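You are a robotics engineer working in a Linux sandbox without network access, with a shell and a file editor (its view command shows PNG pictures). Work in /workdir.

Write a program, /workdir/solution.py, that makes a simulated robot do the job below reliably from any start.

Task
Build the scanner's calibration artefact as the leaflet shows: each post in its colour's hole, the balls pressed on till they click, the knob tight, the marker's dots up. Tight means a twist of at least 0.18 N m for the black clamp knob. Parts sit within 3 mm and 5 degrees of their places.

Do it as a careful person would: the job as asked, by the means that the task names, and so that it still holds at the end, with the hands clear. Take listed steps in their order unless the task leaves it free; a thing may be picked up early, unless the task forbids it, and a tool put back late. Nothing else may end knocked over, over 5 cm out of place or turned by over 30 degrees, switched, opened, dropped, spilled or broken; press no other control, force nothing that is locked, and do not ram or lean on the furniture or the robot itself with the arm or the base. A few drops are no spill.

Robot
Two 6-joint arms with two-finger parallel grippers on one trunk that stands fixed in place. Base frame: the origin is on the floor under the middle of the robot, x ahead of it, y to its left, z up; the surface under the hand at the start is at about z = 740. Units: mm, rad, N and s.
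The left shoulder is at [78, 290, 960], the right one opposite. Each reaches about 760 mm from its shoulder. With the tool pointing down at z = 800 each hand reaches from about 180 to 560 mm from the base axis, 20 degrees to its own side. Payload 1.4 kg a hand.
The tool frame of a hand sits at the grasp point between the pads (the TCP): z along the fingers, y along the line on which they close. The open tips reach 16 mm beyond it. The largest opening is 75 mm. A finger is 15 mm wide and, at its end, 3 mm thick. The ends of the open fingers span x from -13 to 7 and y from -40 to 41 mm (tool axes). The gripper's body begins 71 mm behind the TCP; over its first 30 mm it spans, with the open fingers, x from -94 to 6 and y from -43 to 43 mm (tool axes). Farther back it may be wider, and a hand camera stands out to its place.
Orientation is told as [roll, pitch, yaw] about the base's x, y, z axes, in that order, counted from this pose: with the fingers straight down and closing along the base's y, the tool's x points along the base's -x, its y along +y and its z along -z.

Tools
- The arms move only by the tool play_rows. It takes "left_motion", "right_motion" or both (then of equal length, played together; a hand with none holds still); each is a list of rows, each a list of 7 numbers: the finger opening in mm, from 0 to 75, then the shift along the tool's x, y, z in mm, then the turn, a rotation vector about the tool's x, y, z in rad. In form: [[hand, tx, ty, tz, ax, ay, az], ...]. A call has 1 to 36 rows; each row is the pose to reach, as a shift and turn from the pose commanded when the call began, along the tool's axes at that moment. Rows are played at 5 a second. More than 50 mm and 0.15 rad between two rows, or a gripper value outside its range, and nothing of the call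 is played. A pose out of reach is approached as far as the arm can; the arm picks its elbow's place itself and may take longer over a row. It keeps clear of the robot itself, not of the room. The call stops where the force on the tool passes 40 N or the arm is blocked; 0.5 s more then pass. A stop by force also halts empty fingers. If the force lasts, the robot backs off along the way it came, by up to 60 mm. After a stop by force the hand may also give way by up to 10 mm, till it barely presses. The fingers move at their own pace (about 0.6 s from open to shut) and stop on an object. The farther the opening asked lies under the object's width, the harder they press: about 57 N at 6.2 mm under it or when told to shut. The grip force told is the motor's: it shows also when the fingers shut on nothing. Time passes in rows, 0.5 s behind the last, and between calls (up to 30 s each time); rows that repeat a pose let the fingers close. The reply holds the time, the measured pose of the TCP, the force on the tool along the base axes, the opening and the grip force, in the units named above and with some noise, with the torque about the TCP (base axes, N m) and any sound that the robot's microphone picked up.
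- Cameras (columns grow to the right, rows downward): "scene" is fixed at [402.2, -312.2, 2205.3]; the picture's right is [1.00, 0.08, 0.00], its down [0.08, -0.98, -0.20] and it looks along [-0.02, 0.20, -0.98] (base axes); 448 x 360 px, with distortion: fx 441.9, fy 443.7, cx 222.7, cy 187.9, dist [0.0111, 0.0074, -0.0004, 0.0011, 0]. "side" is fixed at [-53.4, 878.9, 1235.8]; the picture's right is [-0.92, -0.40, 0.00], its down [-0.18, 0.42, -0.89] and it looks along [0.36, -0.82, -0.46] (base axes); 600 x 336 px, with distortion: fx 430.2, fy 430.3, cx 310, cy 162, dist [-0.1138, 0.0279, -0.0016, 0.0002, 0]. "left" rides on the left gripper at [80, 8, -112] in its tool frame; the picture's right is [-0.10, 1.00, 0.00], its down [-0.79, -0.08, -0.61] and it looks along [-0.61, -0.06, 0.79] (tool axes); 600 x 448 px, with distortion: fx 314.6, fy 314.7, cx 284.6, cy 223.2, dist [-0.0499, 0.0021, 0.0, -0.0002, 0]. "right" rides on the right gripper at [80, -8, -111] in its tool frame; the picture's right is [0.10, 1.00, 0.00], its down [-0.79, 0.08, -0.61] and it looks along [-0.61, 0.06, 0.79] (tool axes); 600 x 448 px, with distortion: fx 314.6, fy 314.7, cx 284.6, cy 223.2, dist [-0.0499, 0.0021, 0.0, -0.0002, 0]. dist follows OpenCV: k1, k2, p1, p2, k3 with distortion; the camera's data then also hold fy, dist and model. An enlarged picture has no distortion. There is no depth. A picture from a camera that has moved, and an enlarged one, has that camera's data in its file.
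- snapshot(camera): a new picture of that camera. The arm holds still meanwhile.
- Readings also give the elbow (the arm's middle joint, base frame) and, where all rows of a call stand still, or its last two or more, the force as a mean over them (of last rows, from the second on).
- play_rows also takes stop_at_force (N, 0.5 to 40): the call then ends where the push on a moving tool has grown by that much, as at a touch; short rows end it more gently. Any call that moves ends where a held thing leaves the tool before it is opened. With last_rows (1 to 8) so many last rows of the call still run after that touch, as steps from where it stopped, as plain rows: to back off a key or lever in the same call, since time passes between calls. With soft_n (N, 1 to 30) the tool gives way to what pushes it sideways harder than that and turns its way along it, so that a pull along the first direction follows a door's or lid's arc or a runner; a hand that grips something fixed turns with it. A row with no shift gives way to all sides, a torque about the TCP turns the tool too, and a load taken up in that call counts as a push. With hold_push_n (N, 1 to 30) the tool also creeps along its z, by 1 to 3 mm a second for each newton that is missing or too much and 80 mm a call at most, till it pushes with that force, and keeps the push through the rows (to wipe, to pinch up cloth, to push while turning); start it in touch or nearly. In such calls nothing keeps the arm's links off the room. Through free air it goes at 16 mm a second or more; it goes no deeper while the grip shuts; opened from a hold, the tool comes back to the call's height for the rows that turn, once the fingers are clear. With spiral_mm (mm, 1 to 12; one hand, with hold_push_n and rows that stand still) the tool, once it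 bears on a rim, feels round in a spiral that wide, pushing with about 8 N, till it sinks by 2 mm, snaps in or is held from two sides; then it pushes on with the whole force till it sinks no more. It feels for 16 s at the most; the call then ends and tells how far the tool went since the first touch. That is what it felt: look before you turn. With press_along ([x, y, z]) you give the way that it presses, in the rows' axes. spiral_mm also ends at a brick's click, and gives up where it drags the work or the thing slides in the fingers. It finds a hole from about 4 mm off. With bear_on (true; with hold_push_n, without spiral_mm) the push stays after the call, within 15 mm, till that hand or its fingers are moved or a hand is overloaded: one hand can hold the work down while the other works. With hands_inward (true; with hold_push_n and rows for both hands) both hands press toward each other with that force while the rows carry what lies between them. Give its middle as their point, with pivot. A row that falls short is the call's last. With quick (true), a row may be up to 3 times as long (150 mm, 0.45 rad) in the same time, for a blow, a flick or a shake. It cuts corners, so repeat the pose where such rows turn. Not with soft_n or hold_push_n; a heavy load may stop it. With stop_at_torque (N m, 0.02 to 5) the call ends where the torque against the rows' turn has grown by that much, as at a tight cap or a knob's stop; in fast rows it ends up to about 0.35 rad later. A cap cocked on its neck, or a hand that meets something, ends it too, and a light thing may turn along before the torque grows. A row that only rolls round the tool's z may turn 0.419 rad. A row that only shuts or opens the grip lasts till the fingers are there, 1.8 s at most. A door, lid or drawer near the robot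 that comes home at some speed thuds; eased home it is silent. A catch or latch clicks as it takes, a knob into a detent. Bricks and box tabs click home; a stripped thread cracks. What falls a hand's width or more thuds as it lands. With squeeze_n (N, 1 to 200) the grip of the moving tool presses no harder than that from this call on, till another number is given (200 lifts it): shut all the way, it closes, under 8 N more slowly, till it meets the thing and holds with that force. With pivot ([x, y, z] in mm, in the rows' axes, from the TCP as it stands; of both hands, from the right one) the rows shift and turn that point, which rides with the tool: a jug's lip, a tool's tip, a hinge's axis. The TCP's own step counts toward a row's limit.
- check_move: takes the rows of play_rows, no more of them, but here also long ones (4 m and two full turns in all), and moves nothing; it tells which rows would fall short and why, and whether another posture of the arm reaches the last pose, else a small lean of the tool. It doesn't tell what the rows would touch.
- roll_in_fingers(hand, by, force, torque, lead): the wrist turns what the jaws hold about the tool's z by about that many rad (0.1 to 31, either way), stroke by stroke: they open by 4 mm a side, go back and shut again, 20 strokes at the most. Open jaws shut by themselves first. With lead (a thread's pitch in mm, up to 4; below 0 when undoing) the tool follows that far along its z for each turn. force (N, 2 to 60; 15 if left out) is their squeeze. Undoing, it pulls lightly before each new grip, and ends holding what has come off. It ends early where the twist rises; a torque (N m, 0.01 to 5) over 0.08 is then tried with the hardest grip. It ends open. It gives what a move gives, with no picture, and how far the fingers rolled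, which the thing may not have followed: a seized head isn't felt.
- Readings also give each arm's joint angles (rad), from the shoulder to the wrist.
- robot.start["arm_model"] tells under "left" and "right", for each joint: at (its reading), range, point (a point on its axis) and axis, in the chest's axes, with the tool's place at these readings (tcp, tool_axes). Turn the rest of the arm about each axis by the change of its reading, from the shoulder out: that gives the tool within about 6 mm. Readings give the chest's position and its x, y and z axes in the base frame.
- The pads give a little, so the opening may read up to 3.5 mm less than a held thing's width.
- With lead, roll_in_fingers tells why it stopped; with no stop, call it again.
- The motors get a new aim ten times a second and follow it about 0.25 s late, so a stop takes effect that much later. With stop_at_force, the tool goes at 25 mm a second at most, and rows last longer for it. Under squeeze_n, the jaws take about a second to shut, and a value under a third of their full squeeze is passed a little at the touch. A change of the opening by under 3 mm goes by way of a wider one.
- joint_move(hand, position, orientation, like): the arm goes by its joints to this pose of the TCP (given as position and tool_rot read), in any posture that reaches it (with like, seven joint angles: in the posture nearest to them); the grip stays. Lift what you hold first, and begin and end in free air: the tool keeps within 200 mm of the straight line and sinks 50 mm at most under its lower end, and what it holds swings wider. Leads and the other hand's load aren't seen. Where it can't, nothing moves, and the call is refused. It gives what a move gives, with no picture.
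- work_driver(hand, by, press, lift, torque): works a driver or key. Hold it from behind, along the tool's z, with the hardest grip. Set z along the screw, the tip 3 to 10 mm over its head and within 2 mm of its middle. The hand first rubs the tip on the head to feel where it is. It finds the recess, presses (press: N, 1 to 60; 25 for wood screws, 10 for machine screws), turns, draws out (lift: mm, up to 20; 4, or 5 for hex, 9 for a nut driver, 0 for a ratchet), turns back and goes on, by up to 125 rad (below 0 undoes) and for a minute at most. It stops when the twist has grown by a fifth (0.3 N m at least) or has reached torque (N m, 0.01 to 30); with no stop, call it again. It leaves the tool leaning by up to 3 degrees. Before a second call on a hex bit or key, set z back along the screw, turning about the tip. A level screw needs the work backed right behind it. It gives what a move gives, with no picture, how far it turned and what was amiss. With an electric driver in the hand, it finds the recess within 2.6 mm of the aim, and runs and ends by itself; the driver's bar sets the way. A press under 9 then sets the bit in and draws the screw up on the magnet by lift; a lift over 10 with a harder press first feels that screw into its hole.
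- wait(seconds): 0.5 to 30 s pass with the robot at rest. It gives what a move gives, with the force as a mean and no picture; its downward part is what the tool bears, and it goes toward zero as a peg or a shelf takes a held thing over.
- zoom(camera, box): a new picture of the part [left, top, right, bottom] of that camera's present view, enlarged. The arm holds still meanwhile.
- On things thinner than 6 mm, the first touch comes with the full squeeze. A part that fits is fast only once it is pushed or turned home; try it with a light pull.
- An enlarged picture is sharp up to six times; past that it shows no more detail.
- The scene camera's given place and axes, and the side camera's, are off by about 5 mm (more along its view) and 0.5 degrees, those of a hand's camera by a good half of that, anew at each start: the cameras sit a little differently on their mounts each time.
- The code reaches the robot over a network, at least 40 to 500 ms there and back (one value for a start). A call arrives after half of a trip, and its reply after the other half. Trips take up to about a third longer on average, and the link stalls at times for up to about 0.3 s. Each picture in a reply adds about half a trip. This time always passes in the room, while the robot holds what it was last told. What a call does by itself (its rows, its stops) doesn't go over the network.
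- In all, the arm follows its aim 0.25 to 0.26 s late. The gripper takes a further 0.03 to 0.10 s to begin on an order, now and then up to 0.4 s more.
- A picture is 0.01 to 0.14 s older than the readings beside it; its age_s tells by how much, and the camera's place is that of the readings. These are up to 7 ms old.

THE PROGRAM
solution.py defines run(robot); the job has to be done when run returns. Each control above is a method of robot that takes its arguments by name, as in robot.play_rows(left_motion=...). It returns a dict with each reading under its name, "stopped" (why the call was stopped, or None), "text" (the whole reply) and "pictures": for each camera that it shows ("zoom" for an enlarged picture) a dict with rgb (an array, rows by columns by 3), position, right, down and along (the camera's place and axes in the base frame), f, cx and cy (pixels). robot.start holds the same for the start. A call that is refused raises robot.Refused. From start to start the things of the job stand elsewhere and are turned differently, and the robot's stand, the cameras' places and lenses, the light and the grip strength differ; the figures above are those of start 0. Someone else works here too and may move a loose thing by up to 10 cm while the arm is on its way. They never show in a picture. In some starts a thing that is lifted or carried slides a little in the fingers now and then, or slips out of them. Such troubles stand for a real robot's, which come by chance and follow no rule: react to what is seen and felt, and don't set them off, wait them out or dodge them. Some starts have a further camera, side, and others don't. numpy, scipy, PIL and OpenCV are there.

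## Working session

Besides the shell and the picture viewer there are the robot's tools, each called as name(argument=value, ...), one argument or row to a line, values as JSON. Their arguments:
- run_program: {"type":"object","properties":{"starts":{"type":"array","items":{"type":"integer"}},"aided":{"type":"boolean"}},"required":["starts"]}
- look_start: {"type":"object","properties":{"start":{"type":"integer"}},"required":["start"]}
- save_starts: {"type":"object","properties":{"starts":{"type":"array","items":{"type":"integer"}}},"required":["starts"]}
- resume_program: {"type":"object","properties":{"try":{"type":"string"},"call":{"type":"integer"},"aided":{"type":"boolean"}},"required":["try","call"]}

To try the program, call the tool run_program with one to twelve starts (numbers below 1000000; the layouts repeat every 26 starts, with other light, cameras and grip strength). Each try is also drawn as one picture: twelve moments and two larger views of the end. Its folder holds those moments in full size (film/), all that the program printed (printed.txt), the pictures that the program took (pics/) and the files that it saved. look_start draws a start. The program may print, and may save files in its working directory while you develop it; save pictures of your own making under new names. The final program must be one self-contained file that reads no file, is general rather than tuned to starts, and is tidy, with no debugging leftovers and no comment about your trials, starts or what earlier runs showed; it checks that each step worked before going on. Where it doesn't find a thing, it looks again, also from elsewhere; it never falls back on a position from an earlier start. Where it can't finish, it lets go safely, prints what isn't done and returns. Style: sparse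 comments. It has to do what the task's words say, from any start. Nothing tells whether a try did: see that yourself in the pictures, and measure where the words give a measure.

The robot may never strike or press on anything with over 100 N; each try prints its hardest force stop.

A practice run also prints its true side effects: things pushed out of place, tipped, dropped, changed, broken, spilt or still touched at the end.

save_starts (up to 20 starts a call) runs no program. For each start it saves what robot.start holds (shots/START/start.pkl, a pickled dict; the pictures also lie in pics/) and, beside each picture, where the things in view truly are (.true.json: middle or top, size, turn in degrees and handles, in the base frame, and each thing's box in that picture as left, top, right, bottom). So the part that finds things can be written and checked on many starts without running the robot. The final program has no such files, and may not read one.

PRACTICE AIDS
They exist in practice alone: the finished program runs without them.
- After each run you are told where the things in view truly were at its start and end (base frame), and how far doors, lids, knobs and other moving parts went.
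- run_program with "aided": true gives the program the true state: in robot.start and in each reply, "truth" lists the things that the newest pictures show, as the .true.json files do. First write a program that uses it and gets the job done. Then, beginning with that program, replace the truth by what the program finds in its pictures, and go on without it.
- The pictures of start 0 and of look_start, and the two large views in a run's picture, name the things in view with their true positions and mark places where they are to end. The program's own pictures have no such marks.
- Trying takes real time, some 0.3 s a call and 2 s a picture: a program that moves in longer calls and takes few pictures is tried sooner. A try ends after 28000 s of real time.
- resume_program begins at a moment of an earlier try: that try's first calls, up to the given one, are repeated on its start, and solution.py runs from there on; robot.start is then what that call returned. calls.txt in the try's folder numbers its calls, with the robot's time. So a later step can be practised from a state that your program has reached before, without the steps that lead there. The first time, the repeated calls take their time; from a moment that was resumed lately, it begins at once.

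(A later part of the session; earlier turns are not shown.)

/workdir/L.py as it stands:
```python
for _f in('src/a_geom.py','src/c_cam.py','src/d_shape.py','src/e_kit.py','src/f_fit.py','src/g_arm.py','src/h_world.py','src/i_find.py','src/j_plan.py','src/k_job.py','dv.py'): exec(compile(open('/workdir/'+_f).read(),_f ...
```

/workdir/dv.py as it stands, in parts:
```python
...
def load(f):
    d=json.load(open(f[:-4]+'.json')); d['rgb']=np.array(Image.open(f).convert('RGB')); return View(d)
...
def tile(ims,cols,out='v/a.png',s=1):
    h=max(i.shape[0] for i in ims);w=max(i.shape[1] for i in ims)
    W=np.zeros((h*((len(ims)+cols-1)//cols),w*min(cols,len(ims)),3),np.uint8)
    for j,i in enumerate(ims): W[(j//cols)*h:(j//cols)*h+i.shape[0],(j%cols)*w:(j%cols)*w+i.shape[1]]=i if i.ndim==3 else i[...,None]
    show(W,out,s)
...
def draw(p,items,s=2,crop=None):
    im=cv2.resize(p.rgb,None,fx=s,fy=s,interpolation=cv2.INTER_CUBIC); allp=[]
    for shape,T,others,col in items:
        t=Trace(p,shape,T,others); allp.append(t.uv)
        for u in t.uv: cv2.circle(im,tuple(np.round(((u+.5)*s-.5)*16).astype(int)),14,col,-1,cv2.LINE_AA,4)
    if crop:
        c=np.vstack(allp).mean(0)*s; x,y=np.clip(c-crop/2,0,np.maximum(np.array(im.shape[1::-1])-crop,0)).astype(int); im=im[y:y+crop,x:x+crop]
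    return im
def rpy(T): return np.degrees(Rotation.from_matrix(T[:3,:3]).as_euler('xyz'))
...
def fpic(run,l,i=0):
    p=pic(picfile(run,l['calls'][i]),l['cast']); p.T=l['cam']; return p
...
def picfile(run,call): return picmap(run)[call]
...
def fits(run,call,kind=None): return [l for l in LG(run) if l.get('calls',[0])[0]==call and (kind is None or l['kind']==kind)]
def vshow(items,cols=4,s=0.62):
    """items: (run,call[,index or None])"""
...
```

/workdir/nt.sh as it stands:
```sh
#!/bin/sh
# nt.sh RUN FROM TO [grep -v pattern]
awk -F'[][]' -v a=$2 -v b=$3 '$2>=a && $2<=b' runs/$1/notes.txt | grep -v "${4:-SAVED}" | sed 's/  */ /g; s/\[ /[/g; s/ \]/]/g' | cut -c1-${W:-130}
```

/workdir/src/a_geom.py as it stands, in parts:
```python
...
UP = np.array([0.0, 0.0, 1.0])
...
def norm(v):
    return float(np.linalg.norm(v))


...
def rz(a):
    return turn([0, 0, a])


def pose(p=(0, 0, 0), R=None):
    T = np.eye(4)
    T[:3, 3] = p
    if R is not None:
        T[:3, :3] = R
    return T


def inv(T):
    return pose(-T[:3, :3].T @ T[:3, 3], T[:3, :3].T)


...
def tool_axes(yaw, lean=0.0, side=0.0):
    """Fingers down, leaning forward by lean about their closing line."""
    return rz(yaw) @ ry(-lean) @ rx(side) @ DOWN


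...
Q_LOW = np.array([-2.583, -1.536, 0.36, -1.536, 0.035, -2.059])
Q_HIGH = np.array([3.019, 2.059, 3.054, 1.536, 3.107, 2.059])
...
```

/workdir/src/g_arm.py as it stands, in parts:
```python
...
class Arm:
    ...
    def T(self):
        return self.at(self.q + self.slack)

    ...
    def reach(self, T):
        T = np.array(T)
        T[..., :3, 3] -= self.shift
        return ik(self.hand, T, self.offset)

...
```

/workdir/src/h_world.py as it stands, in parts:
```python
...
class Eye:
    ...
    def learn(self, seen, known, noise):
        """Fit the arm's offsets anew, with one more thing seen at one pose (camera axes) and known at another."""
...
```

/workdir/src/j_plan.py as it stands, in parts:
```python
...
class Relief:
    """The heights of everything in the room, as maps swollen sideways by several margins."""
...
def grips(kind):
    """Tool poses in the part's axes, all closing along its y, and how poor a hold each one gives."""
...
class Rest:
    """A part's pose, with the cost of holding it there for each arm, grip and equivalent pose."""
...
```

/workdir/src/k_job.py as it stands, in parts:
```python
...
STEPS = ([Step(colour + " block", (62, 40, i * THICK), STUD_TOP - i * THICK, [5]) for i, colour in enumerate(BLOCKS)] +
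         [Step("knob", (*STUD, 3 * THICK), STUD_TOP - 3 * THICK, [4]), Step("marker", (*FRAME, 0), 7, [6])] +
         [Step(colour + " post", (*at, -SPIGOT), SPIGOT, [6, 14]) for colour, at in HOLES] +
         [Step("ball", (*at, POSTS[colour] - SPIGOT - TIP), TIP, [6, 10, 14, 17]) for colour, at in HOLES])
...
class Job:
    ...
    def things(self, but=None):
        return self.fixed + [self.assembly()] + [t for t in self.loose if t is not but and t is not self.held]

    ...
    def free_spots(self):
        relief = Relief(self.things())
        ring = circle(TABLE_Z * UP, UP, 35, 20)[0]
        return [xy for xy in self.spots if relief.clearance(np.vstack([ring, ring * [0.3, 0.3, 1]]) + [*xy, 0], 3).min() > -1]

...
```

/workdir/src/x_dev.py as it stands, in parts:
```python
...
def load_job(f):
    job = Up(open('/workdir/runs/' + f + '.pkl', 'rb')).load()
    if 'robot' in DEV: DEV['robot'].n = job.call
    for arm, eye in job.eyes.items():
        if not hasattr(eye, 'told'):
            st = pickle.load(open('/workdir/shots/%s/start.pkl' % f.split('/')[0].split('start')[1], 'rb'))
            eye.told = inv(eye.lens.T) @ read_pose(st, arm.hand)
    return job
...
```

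View /workdir/v/a.png

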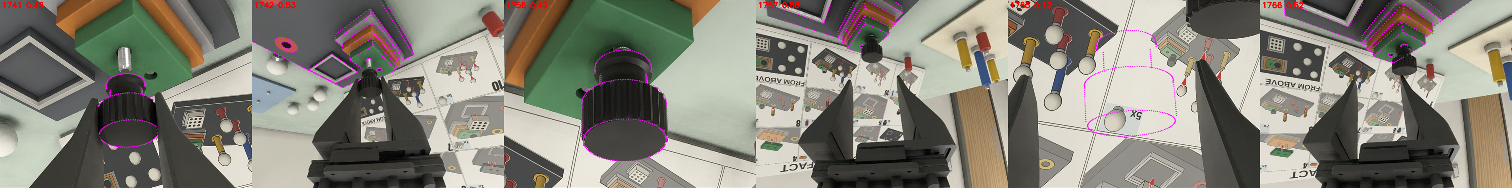

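```bash
cd /workdir && W=250 ./nt.sh 024_start2 1757 1768 | head; grep reply runs/024_start2/notes.txt | cut -c1-200 | head -5; grep -E "^17(5[7-9]|6[0-8]) " runs/024_start2/calls.txt | tr '\n' ';'; python3 -c "
exec(open('L.py').read())
for c in (1757,1766):
    l=fits('024_start2',c)[-1]; T=l['cam']; p=load(picfile('024_start2',c)); print(T[:3,3],rpy(T),p.T[:3,3],rpy(p.T), l['X'][:3,3],rpy(l['X']))
vshow([('2',1757),('2',1766)],2,1)"; W=110 ./nt.sh 024_start14 518 540 CREPT | grep -E "stroke|\] knob|reply|PLACED"
```

```text
[1757] base 0.58 [2.9 -3.9 2.91 0.06 0.5 -0.35]
[1757] knob 0.49 [-1.21 0.11 6.68] 0.00
[1761] stroke 125.03 [0.14, 0.49, 0.12] None
[1765] CREPT [0.39 0.02 0.36]
[1765] sight knob 0.12 [-2.28 -2.92 -0.69] [0.08 0.1 0.]
[1766] base 0.52 [-19.96 13.02 -16.94 1.8 3.43 -0.58]
[1766] knob 0.12 [18.72 -18.96 26.23] 125.03
[1766] TROUBLE Lost('the knob has left the stud') [([514.0, 56.0, 816.0], -171.0, 0)]
[83]    reply play_rows stopped in row 10 (left hand): the held thing left the tool; the commanded pose is now the measured one
[1579]    reply play_rows stopped in row 6 (left hand): the force on the tool passed its limit at 40 N (the readings are from after the stop); the commanded pose is now the measured one
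1757 2392.8 s snapshot;1758 2395.3 s play_rows;1759 2397.1 s play_rows;1760 2398.1 s play_rows;1761 2403.2 s play_rows;1762 2404.4 s play_rows;1763 2405.4 s play_rows;1764 2410.3 s play_rows;1765 2410.4 s zoom;1766 2410.6 s snapshot;1767 2412.8 s play_rows;1768 2413.8 s play_rows;[395.8  -22.48 914.57] [105.98  -2.63 121.05] [409.9  -9.8 916. ] [108.41 -11.68 117.81] [ -13.61 -123.55  114.49] [115.   -54.05 157.39]
[405.   -26.12 868.05] [106.32  -3.13 120.9 ] [418.8 -13.3 870.1] [108.91 -12.29 117.58] [  21.21 -103.3    92.07] [113.39 -54.93 161.2 ]
[518] stroke 178.96 [-0.19, 0.2, 0.19] None
[523] knob 0.34 [-0.44 1.75 -1.69] 2151.54
[525] reply play_rows stopped in row 6 (right hand): the torque grew by the amount asked; the commanded pose i
[525] stroke 24.12 [0.02, -0.11, -0.27] stopped in row 6 (right hand): the torque grew by the amount asked; th
[530] knob 0.37 [-0.68 2.21 -2.14] 2175.66
[534] reply play_rows stopped in row 4 (right hand): the torque grew by the amount asked; the commanded pose i
[534] stroke 0.88 [-0.07, 0.19, -0.46] stopped in row 4 (right hand): the torque grew by the amount asked; the
[539] PLACED 0.31 [-0.7 1.83 -1.43 1.02 1.51 -0.]
```

View /workdir/v/a.png

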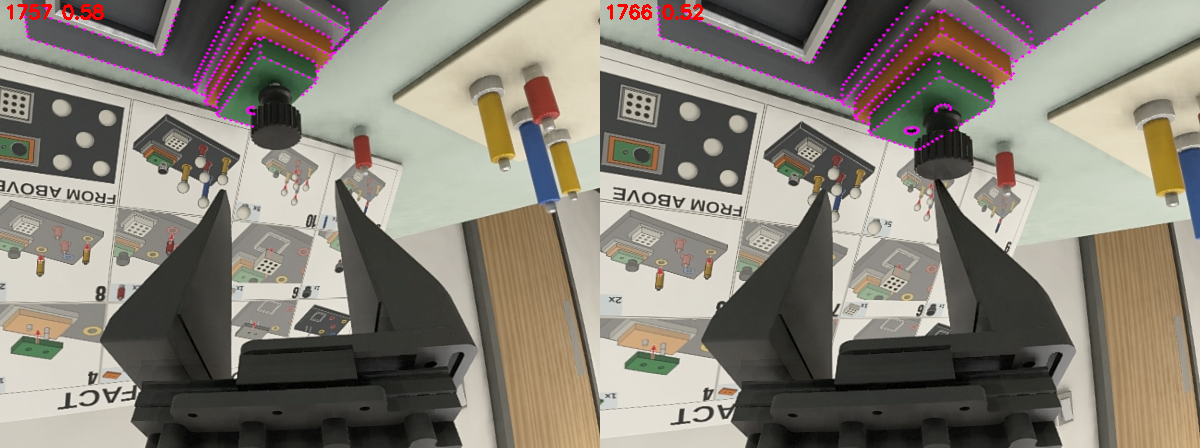

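```bash
cd /workdir && cat >> dv.py <<'EOF'
def job_of(f):
    g=globals()
    if 'Up' not in g:
        src=open('/workdir/src/x_dev.py').read(); exec(src[:src.index('_pi = ')],g)
    return load_job(f)
EOF
python3 -c "
exec(open('L.py').read())
job=job_of('024_start2/trouble1766'); arm=job.arms[0]
a,b=fits('024_start2',1757)[-1],fits('024_start2',1766)[-1]
B=a['cam']@a['X']; true=B@inv(b['X'])
for T in (a['cam'],b['cam'],true): S=T@inv(arm.mount); print(S[:3,3],np.degrees(arm.reach(S)[0]))
print(np.degrees(arm.aim),np.degrees(arm.q),np.degrees(arm.offset),np.degrees(Q_LOW),np.degrees(Q_HIGH)); print(arm.reply['text'])
print([ (round(l['support'],2)) for l in fits('024_start2',1766)])
"
```

```text
[506.46  44.21 873.02] [ 34.51  62.3   36.96  73.21 124.83  62.14]
[515.42  40.5  825.73] [ 34.26  67.73  36.99  68.13 124.63  61.72]
[534.05  26.12 848.35] [ 34.45  68.94  30.59  70.19 124.91  62.24]
[ 34.77  66.49  39.59  67.58 125.69  62.84] [ 34.46  67.81  36.99  68.21 124.73  61.8 ] [ 0.2   1.06 -2.5  -5.64 -1.26  3.98] [-147.99  -88.01   20.63  -88.01    2.01 -117.97] [172.98 117.97 174.98  88.01 178.02 117.97]
time_s: 2410.3
left_position: [527.2, 55.4, 821.1]
left_tool_rot: [0.196, -0.587, 0.45]
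left_force: [5.9, -4.4, 1.0]
left_torque: [-0.06, 0.1, -0.03]
left_grip_width: 49.7
left_grasp_force: 0.0
left_joint angles: [0.602, 1.176, 0.0, 0.661, 1.182, 2.175, 1.073]
left_elbow: [281.4, 149.3, 1060.4]
right_position: [62.3, -462.7, 990.5]
right_tool_rot: [-0.007, -0.007, -1.559]
right_force: [0.2, 0.1, 0.4]
right_torque: [0.02, 0.01, -0.02]
right_grip_width: 75.1
right_grasp_force: 0.1
right_joint angles: [-1.55, -0.255, 0.0, 2.004, 1.386, 1.578, 0.007]
right_elbow: [59.1, -253.1, 1213.7]
left joints allow a turn about the tool's z of: [0.349, -0.873]
chest position: [-0.1, -0.0, 960.1]
chest axes: [[1.0, 0.0, 0.0], [0.0, 1.0, 0.0], [0.0, 0.0, 1.0]]
stops so far: 1, the hardest at 40 N
[0.13, 0.52, 0.52, 0.52, 0.52, 0.31, 0.31, 0.52]
```

```bash
cd /workdir && python3 - <<'EOF'
import re,glob,numpy as np
for f in sorted(glob.glob('runs/024_*/notes.txt')):
    R=[]
    for l in open(f):
        w=l.split()
        if w[1]=='base':
            v=[float(x) for x in re.findall(r'-?[\d.]+',l)]; R.append(v)
    if R:
        R=np.array(R); d=np.linalg.norm(R[:,2:5],axis=1); print(f[5:16],len(R),np.percentile(d,[50,90,99]).round(1),'sup',np.percentile(R[:,1],[1,10,50]),[ (int(r[0]),float(r[1]),round(x)) for r,x in zip(R,d) if x>8][:12])
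EOF
W=150 ./nt.sh 024_start2 1570 1592 CREPT | head -12; ls runs/024_start2/film
```

```text
024_start0/ 889 [1.7 3.2 4.4] sup [0.46 0.53 0.56] []
024_start1/ 107 [1.6 2.8 3.5] sup [0.5006 0.55   0.66  ] []
024_start14 300 [1.5 3.  4.2] sup [0.4699 0.53   0.59  ] []
024_start2/ 61 [ 1.4  4.7 15.1] sup [0.516 0.58  0.79 ] [(1766, 0.52, 29)]
[1570] sight orange block 0.83 [-1.31 3.38 2.54] [0.22 -1.87 0.47]
[1577] sight orange block 0.75 [2.23 2.08 -5.06] [0.15 0.54 -0.19]
[1579] reply play_rows stopped in row 6 (left hand): the force on the tool passed its limit at 40 N (the readings are from after the stop); the comman
[1589] shut 43.30 [0.51 0.55 -1.64 -1.45 0.1 -0.21]
[1591] held 0.71 [0.9 -0.02 -0.08 -0.31 -0.29 0.15]
00_0s.png
01_117s.png
02_325s.png
03_608s.png
04_1105s.png
05_1441s.png
06_1865s.png
07_2427s.png
08_2539s.png
09_2652s.png
10_2795s.png
11_2915s.png
```

View /workdir/runs/024_start2/film/07_2427s.png

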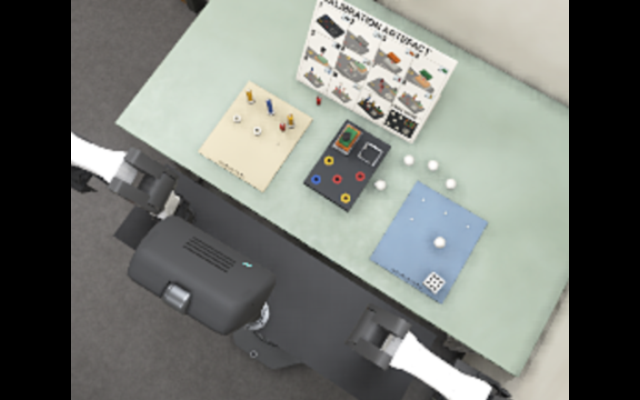

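```bash
cd /workdir && python3 -c "
exec(open('L.py').read())
for c in (1756,1757,1765,1766):
    f=picfile('024_start2',c); d=json.load(open(f[:-4]+'.json')); print(f[-20:],{k:v for k,v in d.items() if k in('position','age_s','along')})
job=job_of('024_start2/trouble1766'); arm=job.arms[0]; part=job.placed
a,G,first,last=arm,pose(18.5 * UP, tool_axes(0, np.radians(36))) @ pose([1, 0, -7]),np.radians(36),np.radians(-90)
for y in np.linspace(first,last,8):
    T=pose(part.T[:3,3],rz(y))@G; print(np.degrees(arm.reach(T)[0]),arm.reach(T)[1].round(2))
"
```

```text
2/pics/1812_zoom.png {'position': [409.9, -9.8, 916.1], 'along': [0.8092, 0.499, -0.3102], 'age_s': 0.024}
2/pics/1813_left.png {'position': [409.9, -9.8, 916.0], 'along': [0.8094, 0.4992, -0.3094], 'age_s': 0.047}
2/pics/1821_zoom.png {'position': [418.4, -12.8, 870.2], 'along': [0.8074, 0.4969, -0.3181], 'age_s': 0.048}
2/pics/1822_left.png {'position': [418.8, -13.3, 870.1], 'along': [0.8066, 0.4992, -0.3166], 'age_s': 0.045}Traceback (most recent call last):
  File "<string>", line 8, in <module>
    T=pose(part.T[:3,3],rz(y))@G; print(np.degrees(arm.reach(T)[0]),arm.reach(T)[1].round(2))
           ^^^^^^
AttributeError: 'NoneType' object has no attribute 'T'
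```

```bash
cd /workdir && python3 -c "
exec(open('L.py').read())
job=job_of('024_start2/trouble1766'); arm=job.arms[0]
a,b=fits('024_start2',1757)[-1],fits('024_start2',1766)[-1]
B=a['cam']@a['X']; true=B@inv(b['X'])
th=[t for t in job.loose if 'post' in t.kind]+job.fixed[:2]
ims=[]
for l,cams in ((a,[(a['cam'],(255,0,255))]),(b,[(b['cam'],(255,0,255)),(true,(0,0,255))])):
    p=fpic('024_start2',l); ims.append(draw(p,[(t.shape,inv(c)@t.T,(),col) for t in th for c,col in cams],1))
tile(ims,2)
"
```

```text
(no output)
```

View /workdir/v/a.png

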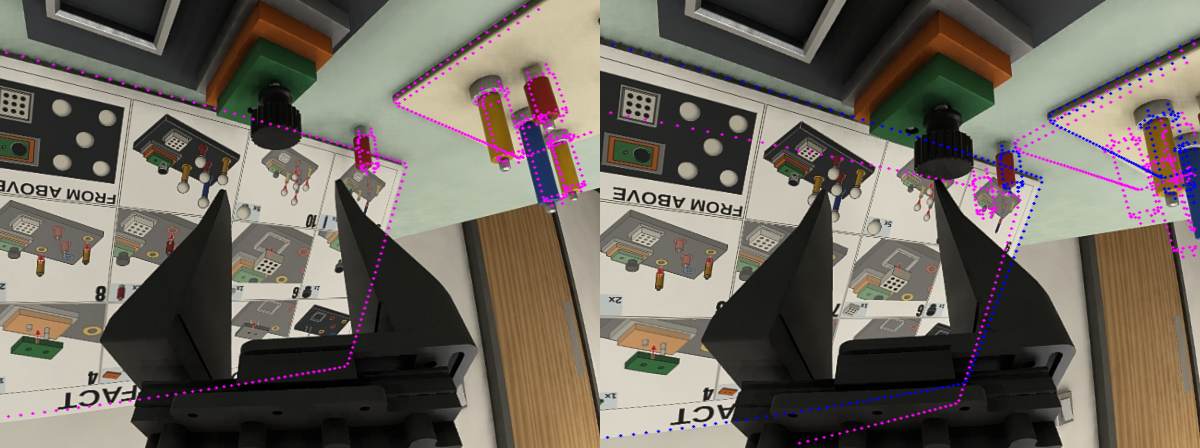

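```bash
cd /workdir
grep -h "reply" runs/024_start{0,1,14}/notes.txt | grep -v "snap\|torque grew" | cut -c1-260 | head -5; W=100 ./nt.sh 024_start5 25 47 CREPT; cat > t33.py <<'EOF'
exec(open('L.py').read())
job=job_of('024_start5/trouble47'); arm=job.holder; part=job.held
print('H',job.H[:3,3],rpy(job.H),len(job.spots),len(job.free_spots())); print(np.array(job.free_spots()).astype(int).tolist())
job=job_of('024_start1/trouble950'); 
for part in job.loose:
    if part.kind=='red post':
        print(part.middle,part.T[:3,2],len(job.free_spots()))
        rel=Relief(job.things(part)); here=Rest(job.arms,rel,part.kind,part.T); G,h=grips(part.kind)
        goal=Rest(job.arms,rel,part.kind,job.base.T@STEPS[6].T)
        lean=np.degrees(np.arctan2(G[:,0,2],-G[:,2,2]))
        for a in (0,1):
            print('here',sorted(set(lean[np.isfinite(here.cost[a].min(-1))].round().astype(int).tolist())),'goal',sorted(set(lean[np.isfinite(goal.cost[a].min(-1))].round().astype(int).tolist())))
EOF
python3 t33.py
```

```text
[202]    reply play_rows left hand out of reach, approached as far as the arm can: row 4 (row 4: the arm would meet the robot's body; short by 10.0 mm and 0.0 rad)
[529]    reply play_rows left hand out of reach, approached as far as the arm can: row 1 (row 1: the arm would meet the robot's body; short by 7.0 mm and 0.035 rad)
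[645]    reply play_rows right hand out of reach, approached as far as the arm can: row 1 (row 1: joint 4 at its end (1 is at the shoulder); short by 11.0 mm and 0.017 rad)
[646]    reply play_rows right hand out of reach, approached as far as the arm can: row 1 (row 1: joint 4 at its end (1 is at the shoulder); short by 12.0 mm and 0.0 rad)
[563]    reply play_rows right hand out of reach, approached as far as the arm can: row 1 (row 1: joint 4 at its end (1 is at the shoulder); short by 14.0 mm and 0.052 rad)
[27] calibrate right 0.81
[29] calibrate right 0.81
[31] calibrate right 0.81
[31] SAVED cal
[33] plan grey block 6.90 left False
[38] sight grey block 0.69 [-1.73 -1.07 0.42] [0.51 0.07 -0.24]
[43] sight grey block 0.57 [-0.17 -0.29 -0.93] [-0.03 -0.04 0.09]
[45] shut 53.70 [-0.1 0.49 0.61 -0.12 -0.71 0.01]
[47] held 0.73 [-0.6 -0. 0.84 0.12 -0.22 0.08]
[47] TROUBLE Trouble('there is no room to put the grey block down') [([263.0, 197.0, 788.0], 152.0, 
[47] SAVED trouble47
H [-2.98 -0.01 16.99] [-179.74   -5.07   -0.11] 272 119
[[200, -640], [240, -640], [200, -600], [240, -600], [280, -600], [320, -600], [200, -560], [240, -560], [400, -560], [200, -520], [240, -520], [440, -520], [480, -520], [200, -480], [600, -440], [600, -400], [640, -400], [680, -400], [600, -360], [640, -360], [680, -360], [720, -360], [760, -360], [600, -320], [640, -320], [680, -320], [720, -320], [760, -320], [600, -280], [640, -280], [680, -280], [720, -280], [760, -280], [240, 0], [560, 0], [560, 40], [560, 80], [680, 320], [720, 320], [760, 320], [720, 360], [760, 360], [680, 400], [720, 400], [760, 400], [600, 440], [640, 440], [680, 440], [720, 440], [760, 440], [200, 480], [560, 480], [600, 480], [640, 480], [680, 480], [720, 480], [760, 480], [200, 520], [240, 520], [400, 520], [440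, 520], [480, 520], [520, 520], [560, 520], [600, 520], [640, 520], [680, 520], [720, 520], [760, 520], [200, 560], [240, 560], [280, 560], [320, 560], [360, 560], [400, 560], [440, 560], [480, 560], [520, 560], [560, 560], [600, 560], [640, 560], [680, 560], [720, 560], [760, 560], [200, 600], [240, 600], [280, 600], [320, 600], [360, 600], [400, 600], [440, 600], [480, 600], [520, 600], [560, 600], [600, 600], [640, 600], [680, 600], [720, 600], [280, 640], [320, 640], [360, 640], [400, 640], [440, 640], [480, 640], [520, 640], [560, 640], [600, 640], [640, 640], [680, 640], [720, 640], [360, 680], [400, 680], [440, 680], [480, 680], [520, 680], [560, 680], [600, 680], [640, 680], [680, 680]]
[316.47 503.66 748.  ] [0.9  0.43 0.  ] 108
here [60, 66, 72, 78, 84, 90, 96, 102, 108] goal [-42, -36, -30, -24, -18, -12, -6, 0, 6, 12, 18, 24, 30, 36, 42, 48, 54]
here [] goal [-42, -36, -30, -24, -18, -12, -6, 0, 6, 12, 18, 24, 30, 36, 42, 48, 54]
```

```bash
cd /workdir && cat lib.txt && wc -l src/*.py
```

```text
a_geom.py c_cam.py d_shape.py e_kit.py f_fit.py g_arm.py h_world.py i_find.py j_plan.py k_job.py x_dev.py
   158 src/a_geom.py
    44 src/b_arm0.py
    36 src/c_cam.py
   152 src/d_shape.py
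    38 src/e1.py
    19 src/e10.py
    30 src/e11.py
    54 src/e12.py
    49 src/e13.py
    16 src/e14.py
    22 src/e15.py
    17 src/e16.py
    12 src/e17.py
    36 src/e18.py
    24 src/e19.py
    25 src/e2.py
    25 src/e20.py
    35 src/e3.py
    31 src/e4.py
    25 src/e5.py
    85 src/e6.py
    20 src/e7.py
    21 src/e8.py
    21 src/e9.py
   106 src/e_kit.py
   193 src/f_fit.py
   209 src/g_arm.py
   143 src/h_world.py
   173 src/i_find.py
   141 src/j_plan.py
   547 src/k_job.py
    67 src/x_dev.py
    14 src/z_run.py
  2588 total
```

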